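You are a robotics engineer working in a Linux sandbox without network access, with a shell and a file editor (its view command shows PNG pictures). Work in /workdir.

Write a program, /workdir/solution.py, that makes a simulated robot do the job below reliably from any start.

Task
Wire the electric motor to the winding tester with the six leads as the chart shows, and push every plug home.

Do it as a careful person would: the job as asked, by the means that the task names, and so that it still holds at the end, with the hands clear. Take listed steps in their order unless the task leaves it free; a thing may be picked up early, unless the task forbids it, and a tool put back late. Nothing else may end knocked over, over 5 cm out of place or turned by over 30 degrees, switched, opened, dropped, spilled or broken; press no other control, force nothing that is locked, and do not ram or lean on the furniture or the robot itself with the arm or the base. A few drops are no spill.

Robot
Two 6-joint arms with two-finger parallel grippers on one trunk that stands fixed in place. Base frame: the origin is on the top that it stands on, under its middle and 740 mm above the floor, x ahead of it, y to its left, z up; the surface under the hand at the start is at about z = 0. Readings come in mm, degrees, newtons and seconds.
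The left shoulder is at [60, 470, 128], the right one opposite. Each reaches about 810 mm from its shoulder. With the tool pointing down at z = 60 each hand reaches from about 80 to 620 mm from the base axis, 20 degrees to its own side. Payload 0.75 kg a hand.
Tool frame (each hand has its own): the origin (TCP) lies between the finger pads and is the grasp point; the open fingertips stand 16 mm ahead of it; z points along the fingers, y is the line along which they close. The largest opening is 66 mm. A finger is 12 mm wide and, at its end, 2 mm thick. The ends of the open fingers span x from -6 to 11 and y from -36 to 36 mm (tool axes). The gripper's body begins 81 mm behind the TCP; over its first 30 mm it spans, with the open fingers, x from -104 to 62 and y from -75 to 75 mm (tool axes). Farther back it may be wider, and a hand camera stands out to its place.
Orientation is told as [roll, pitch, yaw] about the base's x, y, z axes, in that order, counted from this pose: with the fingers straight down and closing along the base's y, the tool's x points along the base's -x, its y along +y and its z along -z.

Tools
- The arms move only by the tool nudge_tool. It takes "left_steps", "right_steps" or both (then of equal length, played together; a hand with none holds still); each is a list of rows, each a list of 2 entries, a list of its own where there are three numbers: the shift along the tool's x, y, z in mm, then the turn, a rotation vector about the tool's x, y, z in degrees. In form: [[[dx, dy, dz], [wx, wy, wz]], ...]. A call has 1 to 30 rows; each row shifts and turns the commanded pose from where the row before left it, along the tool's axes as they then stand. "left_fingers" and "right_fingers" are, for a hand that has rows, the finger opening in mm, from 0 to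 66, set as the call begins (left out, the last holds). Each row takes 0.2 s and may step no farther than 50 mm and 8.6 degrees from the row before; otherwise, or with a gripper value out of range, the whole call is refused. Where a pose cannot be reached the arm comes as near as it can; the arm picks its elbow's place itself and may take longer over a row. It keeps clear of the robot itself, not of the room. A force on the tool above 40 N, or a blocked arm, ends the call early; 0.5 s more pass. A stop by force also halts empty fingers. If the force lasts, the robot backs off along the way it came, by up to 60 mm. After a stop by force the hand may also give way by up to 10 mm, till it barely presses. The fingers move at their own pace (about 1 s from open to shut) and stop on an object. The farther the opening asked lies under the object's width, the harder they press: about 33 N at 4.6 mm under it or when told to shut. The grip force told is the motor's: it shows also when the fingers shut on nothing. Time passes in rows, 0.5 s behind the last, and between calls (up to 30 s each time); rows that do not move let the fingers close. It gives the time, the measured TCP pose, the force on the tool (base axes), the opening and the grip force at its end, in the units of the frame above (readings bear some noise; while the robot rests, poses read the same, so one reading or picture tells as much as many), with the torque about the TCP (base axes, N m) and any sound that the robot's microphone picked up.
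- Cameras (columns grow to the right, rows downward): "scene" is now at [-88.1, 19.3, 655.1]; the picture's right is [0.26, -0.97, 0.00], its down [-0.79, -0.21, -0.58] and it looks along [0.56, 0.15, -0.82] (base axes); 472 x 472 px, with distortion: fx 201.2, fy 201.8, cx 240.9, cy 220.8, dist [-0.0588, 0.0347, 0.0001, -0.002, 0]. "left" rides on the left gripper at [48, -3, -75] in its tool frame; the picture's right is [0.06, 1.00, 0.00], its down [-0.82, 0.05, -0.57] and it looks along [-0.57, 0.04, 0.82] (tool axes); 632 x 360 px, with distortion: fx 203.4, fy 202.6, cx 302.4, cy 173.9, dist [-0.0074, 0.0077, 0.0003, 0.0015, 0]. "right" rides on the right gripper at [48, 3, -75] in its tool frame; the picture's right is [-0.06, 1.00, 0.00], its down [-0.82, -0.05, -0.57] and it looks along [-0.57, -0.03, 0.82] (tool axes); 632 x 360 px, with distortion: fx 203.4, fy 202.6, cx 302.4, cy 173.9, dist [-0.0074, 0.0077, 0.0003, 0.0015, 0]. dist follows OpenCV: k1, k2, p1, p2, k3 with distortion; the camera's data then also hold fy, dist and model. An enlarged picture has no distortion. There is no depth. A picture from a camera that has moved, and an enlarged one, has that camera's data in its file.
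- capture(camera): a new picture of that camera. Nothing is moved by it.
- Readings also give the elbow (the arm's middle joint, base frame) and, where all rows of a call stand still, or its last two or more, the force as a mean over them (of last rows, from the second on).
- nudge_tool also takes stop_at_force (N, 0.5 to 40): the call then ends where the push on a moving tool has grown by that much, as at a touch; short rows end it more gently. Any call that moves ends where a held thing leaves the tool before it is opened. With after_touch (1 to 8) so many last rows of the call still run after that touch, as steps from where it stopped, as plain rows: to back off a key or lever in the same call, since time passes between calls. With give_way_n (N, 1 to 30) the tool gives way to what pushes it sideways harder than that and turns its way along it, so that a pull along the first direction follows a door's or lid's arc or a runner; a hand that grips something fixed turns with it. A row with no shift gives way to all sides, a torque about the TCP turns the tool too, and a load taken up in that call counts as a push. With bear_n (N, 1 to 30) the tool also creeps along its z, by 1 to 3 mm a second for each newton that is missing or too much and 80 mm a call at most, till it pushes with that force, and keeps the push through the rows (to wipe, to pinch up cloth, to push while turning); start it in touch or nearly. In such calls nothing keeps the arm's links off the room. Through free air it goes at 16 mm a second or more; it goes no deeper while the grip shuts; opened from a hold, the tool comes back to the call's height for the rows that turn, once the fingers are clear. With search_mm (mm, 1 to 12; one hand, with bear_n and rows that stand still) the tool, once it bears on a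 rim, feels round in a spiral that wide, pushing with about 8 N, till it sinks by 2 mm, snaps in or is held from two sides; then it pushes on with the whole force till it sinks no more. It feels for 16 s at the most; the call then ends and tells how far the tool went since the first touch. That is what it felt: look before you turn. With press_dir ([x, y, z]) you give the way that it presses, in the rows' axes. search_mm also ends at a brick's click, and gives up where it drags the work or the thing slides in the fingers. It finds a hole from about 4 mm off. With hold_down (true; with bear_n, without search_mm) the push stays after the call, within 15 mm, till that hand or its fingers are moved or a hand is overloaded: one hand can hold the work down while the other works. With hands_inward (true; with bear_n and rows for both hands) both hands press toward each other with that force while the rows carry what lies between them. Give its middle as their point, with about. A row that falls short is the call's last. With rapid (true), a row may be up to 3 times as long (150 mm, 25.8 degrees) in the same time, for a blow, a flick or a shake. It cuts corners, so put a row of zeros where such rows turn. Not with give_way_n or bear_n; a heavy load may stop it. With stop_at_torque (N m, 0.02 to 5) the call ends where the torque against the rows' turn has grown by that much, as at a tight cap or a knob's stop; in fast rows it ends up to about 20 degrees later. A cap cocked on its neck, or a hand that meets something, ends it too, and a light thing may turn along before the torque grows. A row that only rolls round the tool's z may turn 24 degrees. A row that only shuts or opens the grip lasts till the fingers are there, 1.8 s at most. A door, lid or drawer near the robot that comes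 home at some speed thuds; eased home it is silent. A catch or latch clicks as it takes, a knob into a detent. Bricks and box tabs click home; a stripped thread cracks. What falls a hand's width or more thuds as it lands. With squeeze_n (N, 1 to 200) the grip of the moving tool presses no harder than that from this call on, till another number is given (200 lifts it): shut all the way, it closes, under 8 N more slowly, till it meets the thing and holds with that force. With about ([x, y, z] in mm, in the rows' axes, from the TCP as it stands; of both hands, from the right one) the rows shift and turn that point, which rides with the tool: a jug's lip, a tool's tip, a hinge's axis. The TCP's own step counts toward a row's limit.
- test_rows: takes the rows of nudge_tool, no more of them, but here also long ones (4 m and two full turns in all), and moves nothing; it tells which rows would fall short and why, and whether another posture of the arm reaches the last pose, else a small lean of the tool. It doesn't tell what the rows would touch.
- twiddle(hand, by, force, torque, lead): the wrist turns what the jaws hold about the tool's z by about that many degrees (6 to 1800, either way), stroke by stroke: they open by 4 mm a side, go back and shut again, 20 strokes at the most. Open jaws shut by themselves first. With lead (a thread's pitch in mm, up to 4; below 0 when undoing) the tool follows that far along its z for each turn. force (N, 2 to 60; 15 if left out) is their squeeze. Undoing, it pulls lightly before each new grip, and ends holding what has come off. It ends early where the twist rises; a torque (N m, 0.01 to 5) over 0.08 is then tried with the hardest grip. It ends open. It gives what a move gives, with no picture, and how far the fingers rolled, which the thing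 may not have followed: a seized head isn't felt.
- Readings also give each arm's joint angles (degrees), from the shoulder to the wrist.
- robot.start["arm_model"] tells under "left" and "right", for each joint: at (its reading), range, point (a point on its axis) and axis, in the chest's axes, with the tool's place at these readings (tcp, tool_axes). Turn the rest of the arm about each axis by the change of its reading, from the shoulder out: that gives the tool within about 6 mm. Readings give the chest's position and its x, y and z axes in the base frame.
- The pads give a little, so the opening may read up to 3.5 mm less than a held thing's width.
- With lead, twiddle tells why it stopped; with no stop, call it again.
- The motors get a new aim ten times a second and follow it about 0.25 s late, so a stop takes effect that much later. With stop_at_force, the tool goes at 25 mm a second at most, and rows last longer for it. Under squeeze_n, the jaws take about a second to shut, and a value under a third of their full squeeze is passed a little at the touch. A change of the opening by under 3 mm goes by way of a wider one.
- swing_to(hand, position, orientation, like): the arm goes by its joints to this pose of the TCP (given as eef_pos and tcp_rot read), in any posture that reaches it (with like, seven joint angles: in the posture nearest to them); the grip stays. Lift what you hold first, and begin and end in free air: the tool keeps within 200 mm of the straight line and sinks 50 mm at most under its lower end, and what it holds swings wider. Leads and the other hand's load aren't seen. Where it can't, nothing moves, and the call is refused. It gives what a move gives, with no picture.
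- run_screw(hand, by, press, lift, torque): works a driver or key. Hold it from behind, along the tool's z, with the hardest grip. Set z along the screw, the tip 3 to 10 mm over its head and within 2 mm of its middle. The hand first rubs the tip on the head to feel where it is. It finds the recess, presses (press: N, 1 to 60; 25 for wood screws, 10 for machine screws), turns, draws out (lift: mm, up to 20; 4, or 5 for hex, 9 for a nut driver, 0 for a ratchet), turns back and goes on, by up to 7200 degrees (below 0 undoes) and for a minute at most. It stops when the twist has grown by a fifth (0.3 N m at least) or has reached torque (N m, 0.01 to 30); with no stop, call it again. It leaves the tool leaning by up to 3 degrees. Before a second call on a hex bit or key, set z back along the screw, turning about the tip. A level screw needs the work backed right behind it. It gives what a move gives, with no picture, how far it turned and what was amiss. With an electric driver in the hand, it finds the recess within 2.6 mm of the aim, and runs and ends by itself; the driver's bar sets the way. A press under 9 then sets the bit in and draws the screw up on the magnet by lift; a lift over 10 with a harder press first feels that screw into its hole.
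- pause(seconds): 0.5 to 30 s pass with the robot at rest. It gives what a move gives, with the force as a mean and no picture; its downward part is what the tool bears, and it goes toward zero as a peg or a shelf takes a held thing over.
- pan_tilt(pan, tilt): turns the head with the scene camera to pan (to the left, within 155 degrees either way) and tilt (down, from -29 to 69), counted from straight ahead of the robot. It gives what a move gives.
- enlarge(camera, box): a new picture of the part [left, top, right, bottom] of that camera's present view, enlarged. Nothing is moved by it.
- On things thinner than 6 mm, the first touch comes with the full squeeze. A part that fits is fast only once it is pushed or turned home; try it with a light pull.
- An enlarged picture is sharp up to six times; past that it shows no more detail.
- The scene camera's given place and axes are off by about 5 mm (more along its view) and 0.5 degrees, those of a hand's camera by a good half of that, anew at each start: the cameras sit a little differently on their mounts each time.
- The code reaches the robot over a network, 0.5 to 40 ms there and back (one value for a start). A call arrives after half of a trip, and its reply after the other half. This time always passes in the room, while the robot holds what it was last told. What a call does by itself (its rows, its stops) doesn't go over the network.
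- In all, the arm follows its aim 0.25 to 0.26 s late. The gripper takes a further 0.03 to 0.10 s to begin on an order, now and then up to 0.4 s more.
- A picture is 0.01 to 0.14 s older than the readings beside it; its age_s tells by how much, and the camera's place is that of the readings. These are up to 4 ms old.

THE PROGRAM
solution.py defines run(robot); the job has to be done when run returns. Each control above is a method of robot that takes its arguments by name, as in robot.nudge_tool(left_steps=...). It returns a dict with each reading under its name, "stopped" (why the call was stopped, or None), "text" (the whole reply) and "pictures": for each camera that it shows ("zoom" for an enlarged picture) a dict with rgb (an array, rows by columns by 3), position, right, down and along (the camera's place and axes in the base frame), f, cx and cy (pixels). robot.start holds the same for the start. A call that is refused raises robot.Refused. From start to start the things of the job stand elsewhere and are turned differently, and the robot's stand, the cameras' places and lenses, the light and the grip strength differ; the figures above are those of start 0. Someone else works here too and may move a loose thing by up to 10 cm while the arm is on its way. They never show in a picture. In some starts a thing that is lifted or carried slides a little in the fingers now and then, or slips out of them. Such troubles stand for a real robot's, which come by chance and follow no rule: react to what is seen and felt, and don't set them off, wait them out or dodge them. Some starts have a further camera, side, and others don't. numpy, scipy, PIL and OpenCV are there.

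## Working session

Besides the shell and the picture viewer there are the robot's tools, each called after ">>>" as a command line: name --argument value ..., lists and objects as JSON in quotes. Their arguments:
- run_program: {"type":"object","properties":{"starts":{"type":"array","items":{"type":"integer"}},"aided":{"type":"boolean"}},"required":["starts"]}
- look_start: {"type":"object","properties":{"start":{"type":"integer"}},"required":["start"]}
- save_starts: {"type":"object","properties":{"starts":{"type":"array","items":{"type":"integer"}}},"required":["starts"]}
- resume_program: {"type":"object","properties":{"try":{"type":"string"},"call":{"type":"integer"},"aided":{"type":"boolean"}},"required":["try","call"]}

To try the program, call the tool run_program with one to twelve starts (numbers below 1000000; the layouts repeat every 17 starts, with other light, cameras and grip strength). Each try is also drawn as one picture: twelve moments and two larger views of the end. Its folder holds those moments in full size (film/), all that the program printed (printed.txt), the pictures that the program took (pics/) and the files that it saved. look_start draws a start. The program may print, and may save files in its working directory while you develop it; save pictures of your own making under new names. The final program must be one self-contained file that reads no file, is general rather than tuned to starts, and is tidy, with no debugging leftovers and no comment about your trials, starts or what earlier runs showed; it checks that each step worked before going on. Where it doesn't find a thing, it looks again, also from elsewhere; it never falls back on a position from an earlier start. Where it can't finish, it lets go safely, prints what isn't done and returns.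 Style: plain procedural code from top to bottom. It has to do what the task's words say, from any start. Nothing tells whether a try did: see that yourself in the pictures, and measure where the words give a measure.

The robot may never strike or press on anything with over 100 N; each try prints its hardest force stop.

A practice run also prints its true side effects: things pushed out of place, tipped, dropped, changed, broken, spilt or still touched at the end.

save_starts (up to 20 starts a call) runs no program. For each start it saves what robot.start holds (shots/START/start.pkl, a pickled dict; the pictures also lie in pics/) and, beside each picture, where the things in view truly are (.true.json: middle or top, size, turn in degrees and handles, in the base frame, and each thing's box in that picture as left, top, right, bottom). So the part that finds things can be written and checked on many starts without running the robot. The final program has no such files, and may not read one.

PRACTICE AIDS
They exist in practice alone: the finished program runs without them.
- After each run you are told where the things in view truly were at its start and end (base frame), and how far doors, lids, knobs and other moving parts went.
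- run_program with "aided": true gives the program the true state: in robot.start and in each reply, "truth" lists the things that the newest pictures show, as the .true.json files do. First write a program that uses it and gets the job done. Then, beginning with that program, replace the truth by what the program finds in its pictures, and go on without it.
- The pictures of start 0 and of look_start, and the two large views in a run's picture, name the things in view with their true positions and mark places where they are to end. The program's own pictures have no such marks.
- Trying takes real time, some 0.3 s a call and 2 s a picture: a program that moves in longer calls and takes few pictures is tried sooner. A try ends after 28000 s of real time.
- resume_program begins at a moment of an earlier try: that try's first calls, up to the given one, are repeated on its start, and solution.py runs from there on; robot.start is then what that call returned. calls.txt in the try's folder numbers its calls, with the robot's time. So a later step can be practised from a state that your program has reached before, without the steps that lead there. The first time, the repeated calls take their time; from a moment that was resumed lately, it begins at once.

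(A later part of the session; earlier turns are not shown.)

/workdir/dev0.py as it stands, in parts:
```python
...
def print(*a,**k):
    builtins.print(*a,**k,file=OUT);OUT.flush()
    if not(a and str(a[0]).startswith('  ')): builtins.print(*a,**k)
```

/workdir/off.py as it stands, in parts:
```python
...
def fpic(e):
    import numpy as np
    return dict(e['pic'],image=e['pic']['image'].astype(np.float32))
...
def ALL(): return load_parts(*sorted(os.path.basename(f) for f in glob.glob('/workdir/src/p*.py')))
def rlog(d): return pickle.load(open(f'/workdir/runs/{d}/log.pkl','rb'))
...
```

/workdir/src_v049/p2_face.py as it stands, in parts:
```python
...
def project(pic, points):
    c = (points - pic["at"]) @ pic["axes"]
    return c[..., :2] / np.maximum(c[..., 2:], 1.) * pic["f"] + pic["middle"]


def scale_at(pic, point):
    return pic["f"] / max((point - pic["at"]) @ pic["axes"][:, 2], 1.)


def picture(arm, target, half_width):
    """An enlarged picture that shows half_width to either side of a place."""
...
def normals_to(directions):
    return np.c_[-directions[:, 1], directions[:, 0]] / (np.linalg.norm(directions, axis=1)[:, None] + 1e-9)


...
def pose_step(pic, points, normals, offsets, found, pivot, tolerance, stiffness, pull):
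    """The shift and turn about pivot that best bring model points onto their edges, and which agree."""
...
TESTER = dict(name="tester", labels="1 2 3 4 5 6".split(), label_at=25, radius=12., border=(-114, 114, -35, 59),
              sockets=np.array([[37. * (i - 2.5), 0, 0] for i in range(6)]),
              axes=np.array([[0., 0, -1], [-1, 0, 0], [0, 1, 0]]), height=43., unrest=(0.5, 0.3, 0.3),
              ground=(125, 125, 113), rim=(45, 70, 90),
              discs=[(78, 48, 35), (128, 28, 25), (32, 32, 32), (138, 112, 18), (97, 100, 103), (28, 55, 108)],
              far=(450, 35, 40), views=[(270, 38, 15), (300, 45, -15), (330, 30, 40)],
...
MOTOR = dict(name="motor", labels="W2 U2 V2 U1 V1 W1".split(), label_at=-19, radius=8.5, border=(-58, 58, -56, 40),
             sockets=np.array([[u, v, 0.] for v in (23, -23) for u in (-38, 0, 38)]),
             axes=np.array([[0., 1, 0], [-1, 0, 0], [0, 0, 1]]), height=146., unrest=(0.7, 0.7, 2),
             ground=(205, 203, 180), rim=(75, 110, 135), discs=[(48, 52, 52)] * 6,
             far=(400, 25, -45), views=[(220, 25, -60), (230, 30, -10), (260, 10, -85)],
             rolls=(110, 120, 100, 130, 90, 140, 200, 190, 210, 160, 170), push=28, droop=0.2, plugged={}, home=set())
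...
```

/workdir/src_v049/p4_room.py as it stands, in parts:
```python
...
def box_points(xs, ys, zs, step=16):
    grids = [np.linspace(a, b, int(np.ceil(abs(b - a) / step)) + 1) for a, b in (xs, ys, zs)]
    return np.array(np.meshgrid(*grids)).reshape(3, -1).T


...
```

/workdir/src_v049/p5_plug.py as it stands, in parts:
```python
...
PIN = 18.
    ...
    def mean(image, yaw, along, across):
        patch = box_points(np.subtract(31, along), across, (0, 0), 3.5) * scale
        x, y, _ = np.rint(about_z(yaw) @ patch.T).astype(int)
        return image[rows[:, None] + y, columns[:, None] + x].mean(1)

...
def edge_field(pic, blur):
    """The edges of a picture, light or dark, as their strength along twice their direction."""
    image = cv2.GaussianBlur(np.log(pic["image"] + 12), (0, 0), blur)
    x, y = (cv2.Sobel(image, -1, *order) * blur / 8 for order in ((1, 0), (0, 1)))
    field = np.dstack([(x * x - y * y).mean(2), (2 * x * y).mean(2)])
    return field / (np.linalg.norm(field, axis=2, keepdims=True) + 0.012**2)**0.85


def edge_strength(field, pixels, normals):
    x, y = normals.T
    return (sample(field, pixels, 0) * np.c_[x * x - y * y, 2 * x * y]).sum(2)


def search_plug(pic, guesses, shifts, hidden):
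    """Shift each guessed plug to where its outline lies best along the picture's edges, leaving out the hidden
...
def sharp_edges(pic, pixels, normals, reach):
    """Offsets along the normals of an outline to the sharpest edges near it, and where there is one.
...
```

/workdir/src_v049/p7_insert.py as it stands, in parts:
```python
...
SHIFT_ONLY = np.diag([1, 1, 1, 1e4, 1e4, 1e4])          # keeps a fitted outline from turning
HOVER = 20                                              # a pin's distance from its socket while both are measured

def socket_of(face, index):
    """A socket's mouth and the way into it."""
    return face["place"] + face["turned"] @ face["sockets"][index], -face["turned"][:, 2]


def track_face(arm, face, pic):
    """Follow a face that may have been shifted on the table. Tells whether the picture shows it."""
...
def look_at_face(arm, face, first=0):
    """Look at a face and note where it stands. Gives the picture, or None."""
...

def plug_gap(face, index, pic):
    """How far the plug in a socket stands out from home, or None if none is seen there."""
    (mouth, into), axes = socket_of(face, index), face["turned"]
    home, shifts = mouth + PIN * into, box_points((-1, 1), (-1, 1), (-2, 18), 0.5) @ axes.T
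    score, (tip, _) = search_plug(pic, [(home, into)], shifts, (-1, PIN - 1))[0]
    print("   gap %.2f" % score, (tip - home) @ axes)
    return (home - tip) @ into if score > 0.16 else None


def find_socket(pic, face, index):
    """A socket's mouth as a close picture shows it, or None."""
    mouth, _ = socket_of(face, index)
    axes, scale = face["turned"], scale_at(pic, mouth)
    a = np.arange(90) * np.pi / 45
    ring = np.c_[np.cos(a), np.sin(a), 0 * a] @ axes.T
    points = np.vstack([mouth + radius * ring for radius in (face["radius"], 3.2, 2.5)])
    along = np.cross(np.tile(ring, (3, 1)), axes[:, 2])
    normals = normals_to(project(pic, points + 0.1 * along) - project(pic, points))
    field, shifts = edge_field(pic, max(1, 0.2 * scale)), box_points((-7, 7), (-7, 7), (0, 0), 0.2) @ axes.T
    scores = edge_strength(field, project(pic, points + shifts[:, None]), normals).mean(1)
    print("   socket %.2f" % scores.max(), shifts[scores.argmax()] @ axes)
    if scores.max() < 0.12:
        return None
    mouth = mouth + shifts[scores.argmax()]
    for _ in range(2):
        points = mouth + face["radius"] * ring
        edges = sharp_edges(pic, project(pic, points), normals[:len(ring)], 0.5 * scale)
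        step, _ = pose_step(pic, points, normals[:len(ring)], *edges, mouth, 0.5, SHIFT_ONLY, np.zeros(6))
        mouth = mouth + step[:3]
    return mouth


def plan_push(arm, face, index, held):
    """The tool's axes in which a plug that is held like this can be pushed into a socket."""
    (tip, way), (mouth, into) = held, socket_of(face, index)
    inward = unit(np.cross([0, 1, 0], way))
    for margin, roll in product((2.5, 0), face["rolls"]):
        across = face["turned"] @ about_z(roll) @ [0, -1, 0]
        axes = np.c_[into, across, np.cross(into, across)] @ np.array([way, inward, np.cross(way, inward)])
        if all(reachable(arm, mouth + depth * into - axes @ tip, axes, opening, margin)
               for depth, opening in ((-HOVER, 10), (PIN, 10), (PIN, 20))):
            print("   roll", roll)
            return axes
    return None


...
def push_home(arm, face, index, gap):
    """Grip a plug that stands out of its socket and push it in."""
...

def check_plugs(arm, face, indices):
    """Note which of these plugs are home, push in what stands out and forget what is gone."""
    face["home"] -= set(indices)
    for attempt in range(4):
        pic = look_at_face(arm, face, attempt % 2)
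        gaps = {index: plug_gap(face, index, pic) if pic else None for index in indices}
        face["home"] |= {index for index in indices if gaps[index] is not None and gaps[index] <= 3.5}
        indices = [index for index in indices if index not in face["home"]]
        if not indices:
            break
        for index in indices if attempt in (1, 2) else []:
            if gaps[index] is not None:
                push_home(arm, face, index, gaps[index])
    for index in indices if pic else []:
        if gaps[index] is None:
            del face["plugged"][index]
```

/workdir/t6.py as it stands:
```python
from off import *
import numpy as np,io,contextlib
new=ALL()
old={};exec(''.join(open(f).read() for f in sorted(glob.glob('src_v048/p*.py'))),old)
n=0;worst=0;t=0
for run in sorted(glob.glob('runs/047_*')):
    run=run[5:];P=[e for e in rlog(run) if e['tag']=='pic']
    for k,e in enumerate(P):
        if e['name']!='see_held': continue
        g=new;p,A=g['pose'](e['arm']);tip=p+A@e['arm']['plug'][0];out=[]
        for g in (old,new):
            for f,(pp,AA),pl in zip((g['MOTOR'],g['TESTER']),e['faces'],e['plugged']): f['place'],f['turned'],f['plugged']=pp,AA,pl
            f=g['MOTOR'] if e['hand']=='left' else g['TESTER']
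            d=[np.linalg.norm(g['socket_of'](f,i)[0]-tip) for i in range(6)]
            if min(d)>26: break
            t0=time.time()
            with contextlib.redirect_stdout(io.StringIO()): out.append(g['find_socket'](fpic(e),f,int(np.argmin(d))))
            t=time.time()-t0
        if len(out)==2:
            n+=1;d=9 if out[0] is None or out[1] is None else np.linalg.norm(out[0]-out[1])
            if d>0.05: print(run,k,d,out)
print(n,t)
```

View /workdir/v/a.png

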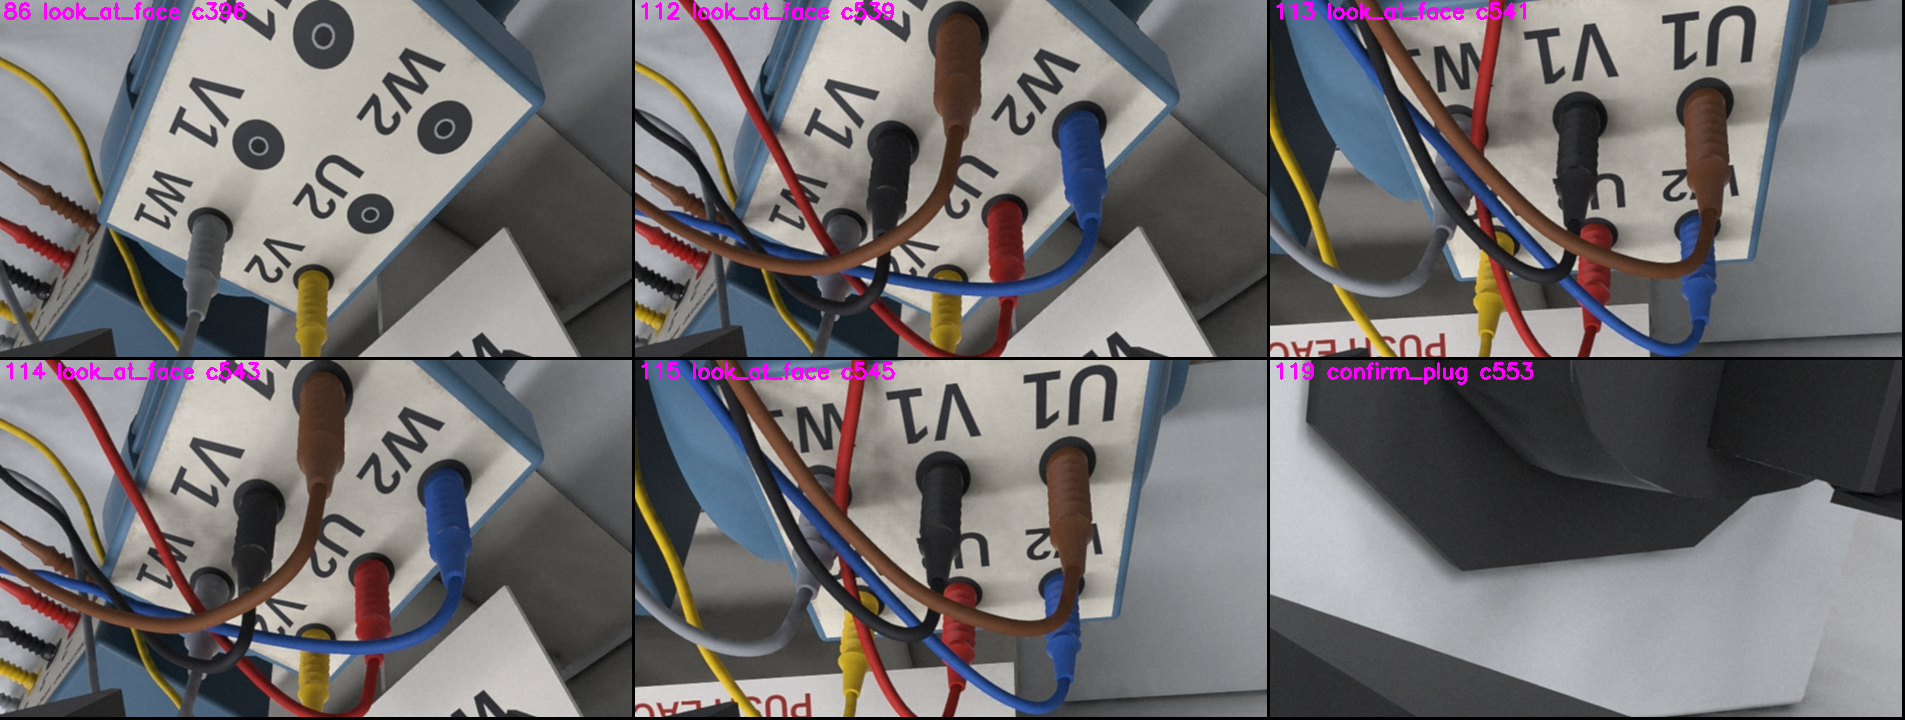

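```bash
cd /workdir && python - <<'E'
def sub(f,a,b,n=1):
    s=open(f).read();assert s.count(a)==n,(f,a,s.count(a));open(f,'w').write(s.replace(a,b))
s=open('src/p7_insert.py').read()
old=s[s.index('def find_socket'):s.index('def plan_push')]
new='''def rings(pic, mouth, axes, radii):
    """Points on circles round a socket's mouth, and their normals in the picture."""
    a = np.arange(90) * np.pi / 45
    offsets = np.vstack([radius * np.c_[np.cos(a), np.sin(a), 0 * a] @ axes.T for radius in radii])
    points = mouth + offsets
    return points, normals_to(project(pic, points + np.cross(offsets, axes[:, 2]) / 50) - project(pic, points))


def search_rings(pic, face, index, radii, reach):
    """How well circles round a socket lie along the picture's edges at best, and their middle then."""
    mouth, axes = socket_of(face, index)[0], face["turned"]
    points, normals = rings(pic, mouth, axes, radii)
    shifts = box_points((-reach, reach), (-reach, reach), (0, 0), 0.2) @ axes.T
    field = edge_field(pic, max(1, 0.2 * scale_at(pic, mouth)))
    scores = edge_strength(field, project(pic, points + shifts[:, None]), normals).mean(1)
    print("   socket %.2f" % scores.max() if reach > 3 else "   bore %.2f" % scores.max(), shifts[scores.argmax()] @ axes)
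    return scores.max(), mouth + shifts[scores.argmax()]


def find_socket(pic, face, index):
    """A socket's mouth as a close picture shows it, or None."""
    score, mouth = search_rings(pic, face, index, (face["radius"], *BORE), 7)
    if score < 0.12:
        return None
    for _ in range(2):
        points, normals = rings(pic, mouth, face["turned"], [face["radius"]])
        edges = sharp_edges(pic, project(pic, points), normals, 0.5 * scale_at(pic, mouth))
        mouth = mouth + pose_step(pic, points, normals, *edges, mouth, 0.5, SHIFT_ONLY, np.zeros(6))[0][:3]
    return mouth


'''
s=s.replace(old,new).replace('''HOVER = 20     ''','''BORE = (3.2, 2.5)                                       # radii of the metal ring in a socket
HOVER = 20     ''')
open('src/p7_insert.py','w').write(s)
E
sed -i 's/src_v048/src_v049/; s/047_\*/049_start10*/' t6.py; python t6.py; cat > t8.py <<'E'
from off import *
import numpy as np,io,contextlib
g=ALL();globals().update(g)
R={}
for run in sorted(glob.glob('runs/049_*')+glob.glob('runs/047_*')):
    run=run[5:];P=[e for e in rlog(run) if e['tag']=='pic']
    for k,e in enumerate(P[:-1]):
        if e['name']!='look_at_face' or k%2: continue
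        for f,(pp,AA),pl in zip((MOTOR,TESTER),P[k+1]['faces'],e['plugged']): f['place'],f['turned'],f['plugged']=pp,AA,pl
        f=MOTOR if e['hand']=='left' else TESTER;pic=fpic(e)
        for i in range(6):
            with contextlib.redirect_stdout(io.StringIO()): s=search_rings(pic,f,i,BORE,1)[0]
            R.setdefault((f['name'],i in f['plugged']),[]).append((s,run,k,i))
for key,v in R.items():
    s=np.array([x[0] for x in v]);print(key,len(s),np.percentile(s,[0,1,5,25,50,75,95,99,100]).round(2))
    v.sort();print('  ',[(round(float(x[0]),2),)+x[1:] for x in (v[-5:] if key[1] else v[:6])])
E
time python t8.py
```

```text
65 0.15525412559509277
('tester', False) 413 [-0.    0.09  0.45  0.49  0.52  0.56  0.6   0.61  0.64]
   [(-0.0, '049_start107', 64, 3), (0.04, '047_start82', 38, 3), (0.07, '049_start110', 36, 3), (0.09, '049_start107', 50, 3), (0.09, '047_start73', 44, 3), (0.12, '047_start72', 28, 3)]
('tester', True) 493 [-0.03  0.06  0.13  0.16  0.19  0.22  0.24  0.27  0.31]
   [(0.28, '047_start78', 58, 0), (0.29, '047_start78', 114, 0), (0.3, '049_start110', 114, 0), (0.3, '049_start110', 70, 0), (0.31, '049_start110', 68, 0)]
('motor', False) 245 [0.45 0.48 0.54 0.59 0.61 0.63 0.65 0.66 0.66]
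   [(0.45, '049_start104', 24, 3), (0.46, '047_start70', 24, 3), (0.47, '047_start70', 24, 2), (0.5, '049_start104', 24, 2), (0.51, '049_start107', 20, 2), (0.51, '047_start70', 24, 5)]
('motor', True) 259 [0.02 0.03 0.05 0.08 0.09 0.11 0.14 0.16 0.27]
   [(0.16, '047_start83', 116, 1), (0.16, '047_start81', 104, 2), (0.16, '047_start81', 98, 5), (0.25, '047_start82', 108, 2), (0.27, '047_start82', 102, 2)]
real	0m38.640s
user	0m35.495s
sys	0m2.981s
```

```bash
cd /workdir && python - <<'E'
s=open('src/p7_insert.py').read()
old=s[s.index('def plug_gap'):s.index('def rings')]
s=s.replace(old,'')
s=s.replace('def plan_push','''def socket_state(pic, face, index):
    """Whether a picture shows a socket's plug "home" or standing "out", the socket "empty" or both "hidden",
    and how far the plug is from home."""
    (mouth, into), axes = socket_of(face, index), face["turned"]
    home, shifts = mouth + PIN * into, box_points((-1, 1), (-1, 1), (-2, 18), 0.5) @ axes.T
    score, (tip, _) = search_plug(pic, [(home, into)], shifts, (-1, PIN - 1))[0]
    print("   gap %.2f" % score, (tip - home) @ axes)
    seen, gap = score > 0.16, (home - tip) @ into
    if seen and gap > 3.5:
        return "out", gap
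    if search_rings(pic, face, index, BORE, 1)[0] > 0.38:
        return "empty", gap
    return "home" if seen else "hidden", gap


def plan_push''')
s=s[:s.index('def check_plugs')]+'''def check_plugs(arm, face, indices):
    """Note which of these plugs are home, push in what stands out and forget what is gone.
    A plug that was seen home and is now hidden by leads from both sides still counts."""
    for attempt in range(4):
        pic = look_at_face(arm, face, attempt % 2)
        seen = {index: socket_state(pic, face, index) for index in indices if pic}
        for index, (state, gap) in seen.items():
            if state == "home":
                face["home"].add(index)
                indices.remove(index)
            elif state != "hidden":
                face["home"].discard(index)
            if state == "out" and attempt in (1, 2):
                push_home(arm, face, index, gap)
        if not indices or attempt and face["home"].issuperset(indices):
            break
    for index, (state, _) in seen.items():
        if state != "out" and index not in face["home"]:
            del face["plugged"][index]
'''
open('src/p7_insert.py','w').write(s)
E
cat > t9.py <<'E'
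from off import *
import numpy as np,io,contextlib,collections
g=ALL();globals().update(g)
C=collections.Counter()
for run in sorted(glob.glob('runs/049_*')+glob.glob('runs/047_*')):
    run=run[5:];P=[e for e in rlog(run) if e['tag']=='pic']
    for k,e in enumerate(P):
        if e['name']!='look_at_face' or (k%3 and k<len(P)-8): continue
        for f,(pp,AA),pl in zip((MOTOR,TESTER),e['faces'],e['plugged']): f['place'],f['turned'],f['plugged']=pp,AA,pl
        f=MOTOR if e['hand']=='left' else TESTER;pic=fpic(e)
        with contextlib.redirect_stdout(io.StringIO()):
            if not track_face(e['arm'],f,pic): C['noface']+=1;continue
            st=[socket_state(pic,f,i) for i in range(6)]
        for i,(s,gap) in enumerate(st):
            C[f['name'],i in f['plugged'],s]+=1
            if (i in f['plugged'])!=(s=='home') and s not in('empty',) : print(run,k,f['name'],i,i in f['plugged'],s,gap.round(1))
for k,v in sorted(C.items(),key=str): print(k,v)
E
time python t9.py | tail -70
```

```text
047_start72 42 tester 3 True out 17.5
047_start80 107 motor 5 True hidden 0.0
047_start80 109 motor 5 True hidden 0.5
049_start102 119 tester 1 True hidden -1.0
049_start107 75 tester 3 True out 5.0
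049_start108 39 tester 3 True out 16.5
049_start110 36 tester 3 False home -2.0
049_start110 57 tester 3 True out 18.0
049_start115 114 motor 5 True hidden -2.0
('motor', False, 'empty') 162
('motor', False, 'hidden') 2
('motor', True, 'hidden') 3
('motor', True, 'home') 379
('tester', False, 'empty') 287
('tester', False, 'hidden') 1
('tester', False, 'home') 1
('tester', False, 'out') 8
('tester', True, 'hidden') 1
('tester', True, 'home') 430
('tester', True, 'out') 4
real	1m26.231s
user	1m21.343s
sys	0m4.674s
```

```bash
cd /workdir && sed -i "s/if e\['name'\]!='look_at_face' or (k%3 and k<len(P)-8): continue/if e['name']!='look_at_face' or 'plug' in e['arm']: continue/" t9.py && time python t9.py | tail -40
```

```text
047_start80 107 motor 5 True hidden 0.0
047_start80 109 motor 5 True hidden 0.5
049_start102 119 tester 1 True hidden -1.0
049_start115 104 motor 5 True hidden 1.5
049_start115 110 motor 5 True hidden -2.0
049_start115 112 motor 5 True hidden 2.0
049_start115 113 motor 5 True hidden -2.0
049_start115 114 motor 5 True hidden -2.0
049_start115 115 motor 5 True hidden -2.0
('motor', False, 'empty') 478
('motor', False, 'hidden') 2
('motor', True, 'hidden') 8
('motor', True, 'home') 682
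('tester', False, 'empty') 360
('tester', True, 'hidden') 1
('tester', True, 'home') 677
real	2m9.886s
user	2m5.069s
sys	0m4.793s
```

```bash
cd /workdir && python fin.py && rm -rf src_v050 && cp -r src src_v050 && cp solution.py final_v050.py; sed -n '/^# -* plugging in/,/^def plan_push/p' solution.py; grep -n "#" solution.py | grep -v -- "-----" | cut -c1-170; python -c "print([(s,s%17) for s in (119,120,121,123,126,127,128,129,131,133,134,135)])"
```

```text
1447 lines; longer than 125: []
['print("The motor or the tester was not found.")', 'print("Stopped, as the robot refused a call:", refusal)', 'print("Not plugged home: " + ", ".join(undone()) if undone() else "All six leads are plugged home at both ends.")']
# ---------------------------------------------------------------- plugging in

STIFFNESS = np.array([2.5, 4., 5., 1.8, 3.5, 0.25])     # of the joints, N m per degree
SHIFT_ONLY = np.diag([1, 1, 1, 1e4, 1e4, 1e4])          # keeps a fitted outline from turning
BORE = (3.2, 2.5)                                       # radii of the metal ring in a socket
HOVER = 20                                              # a pin's distance from its socket while both are measured


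def socket_of(face, index):
    """A socket's mouth and the way into it."""
    return face["place"] + face["turned"] @ face["sockets"][index], -face["turned"][:, 2]


def track_face(arm, face, pic):
    """Follow a face that may have been shifted on the table. Tells whether the picture shows it."""
    outline = face_outline(face)
    hidden = hidden_by(arm, pic, plugged_bulk(50))
    for searched in (False, True):
        guess = find_face(pic, face, face["place"], 0.5) if searched else (face["place"], face["turned"])
        if guess is None:
            break
        place, axes, agree = fit_outline(pic, outline, *guess, (5, 4, 3, 2, 1.2, 1.2), (0.05, 0.5))
        shown = sample(hidden, project(pic, place + outline[0] @ axes.T)[None], 255)[0] == 0
        if shown.mean() > 0.25 and agree[shown].mean() > 0.7:
            face["place"], face["turned"] = place, axes
            return True
    return False


def look_at_face(arm, face, first=0):
    """Look at a face and note where it stands. Gives the picture, or None."""
    for i, (distance, tilt, yaw) in enumerate(np.roll(face["views"], -first, 0)):
        view = view_posture(arm, face["place"], distance, tilt, face_yaw(face) + yaw)
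        if travel(arm, view, None if "plug" in arm else 66):
            pic = picture(arm, face["place"], face["border"][1] + 50)
            if track_face(arm, face, pic):
                return pic
        if i == 0:
            seek_face(arm, face, face["place"][:2])
    return None


def rings(pic, mouth, axes, radii):
    """Points on circles round a socket's mouth, and their normals in the picture."""
    a = np.arange(90) * np.pi / 45
    offsets = np.vstack([radius * np.c_[np.cos(a), np.sin(a), 0 * a] @ axes.T for radius in radii])
    points = mouth + offsets
    return points, normals_to(project(pic, points + np.cross(offsets, axes[:, 2]) / 50) - project(pic, points))


def search_rings(pic, face, index, radii, reach):
    """How well circles round a socket lie along the picture's edges at best, and their middle then."""
    mouth, axes = socket_of(face, index)[0], face["turned"]
    points, normals = rings(pic, mouth, axes, radii)
    shifts = box_points((-reach, reach), (-reach, reach), (0, 0), 0.2) @ axes.T
    field = edge_field(pic, max(1, 0.2 * scale_at(pic, mouth)))
    scores = edge_strength(field, project(pic, points + shifts[:, None]), normals).mean(1)
    return scores.max(), mouth + shifts[scores.argmax()]


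def find_socket(pic, face, index):
    """A socket's mouth as a close picture shows it, or None."""
    score, mouth = search_rings(pic, face, index, (face["radius"], *BORE), 7)
    if score < 0.12:
        return None
    for _ in range(2):
        points, normals = rings(pic, mouth, face["turned"], [face["radius"]])
        edges = sharp_edges(pic, project(pic, points), normals, 0.5 * scale_at(pic, mouth))
        mouth = mouth + pose_step(pic, points, normals, *edges, mouth, 0.5, SHIFT_ONLY, np.zeros(6))[0][:3]
    return mouth


def socket_state(pic, face, index):
    """Whether a picture shows a socket's plug "home" or standing "out", the socket "empty" or both "hidden",
    and how far the plug is from home."""
    (mouth, into), axes = socket_of(face, index), face["turned"]
    home, shifts = mouth + PIN * into, box_points((-1, 1), (-1, 1), (-2, 18), 0.5) @ axes.T
    score, (tip, _) = search_plug(pic, [(home, into)], shifts, (-1, PIN - 1))[0]
    seen, gap = score > 0.16, (home - tip) @ into
    if seen and gap > 3.5:
        return "out", gap
    if search_rings(pic, face, index, BORE, 1)[0] > 0.38:
        return "empty", gap
    return "home" if seen else "hidden", gap


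def plan_push(arm, face, index, held):
15:LEAN = 11.31                           # of the upper arm when the shoulder reads zero
16:CAMERA = np.array([48., 0., -75.])     # tool frame
17:TIP = np.array([9.6, 0., 16.])         # leading corner of the fingertips, tool frame
321:# A face's axes are right, up and out; its colours are as seen in plain light. Its views are given as distance, tilt
322:# and yaw, its rolls are the sides from which a hand may hold a plug, push is the most force for one.
474:# For each arm: where its face is first sought, then views of that face and of the other one.
528:# Boxes round the devices, in their faces' axes: left, right, bottom, top, back, front.
530:        (MOTOR, (-62, 62, -60, 44, -40, 0)),                                                    # terminal box
531:        (MOTOR, (-52, 47, -72, 52, -146, -134)),                                                # feet
532:        (MOTOR, (-66, 105, -70, 50, -107, -59)), (MOTOR, (-66, 105, -65, 45, -126, -40)),       # barrel
534:        (MOTOR, (-86, -76, -32, 12, -105, -61)), (MOTOR, (-112, -86, -17, -3, -90, -76))]       # hub and shaft
537:SURROUNDINGS = [POLE, (ROOM, (-500, 1000, 578, 1000, 0, 1000))]      # with the side wall as near as it can be
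538:LEAD = 470.                            # how far apart a lead's plugs may be taken
539:AMPLE = np.array([25., 80, 0, 0])      # the room that a hand should have on its way
681:# The logarithm of each lead's colour over the table's.
684:# A plug's radius by the distance from the tip of its pin. A plug is given as its tip and the way it points.
850:# To be plugged in, a plug is gripped at its body with the fingers tilted toward the pin.
851:# To be pulled or laid elsewhere, it is gripped at its neck, cord or point with the fingers turned toward the lead.
854:SURE = 0.6              # the share of a plug's outline that must agree for the search to end
855:GRIPPED = (19, 44)      # the stretch of a held plug that the fingers hide
1053:STIFFNESS = np.array([2.5, 4., 5., 1.8, 3.5, 0.25])     # of the joints, N m per degree
1054:SHIFT_ONLY = np.diag([1, 1, 1, 1e4, 1e4, 1e4])          # keeps a fitted outline from turning
1055:BORE = (3.2, 2.5)                                       # radii of the metal ring in a socket
1056:HOVER = 20                                              # a pin's distance from its socket while both are measured
1268:SHAFT = np.array([-98., -10, -83])      # where it is gripped, in the axes of the motor's face
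1362:# Each lead's sockets on the motor and on the tester, as the chart shows them.
1365:# The motor is wired from right to left, so that no plug is in the left hand's way.
[(119, 0), (120, 1), (121, 2), (123, 4), (126, 7), (127, 8), (128, 9), (129, 10), (131, 12), (133, 14), (134, 15), (135, 16)]
```

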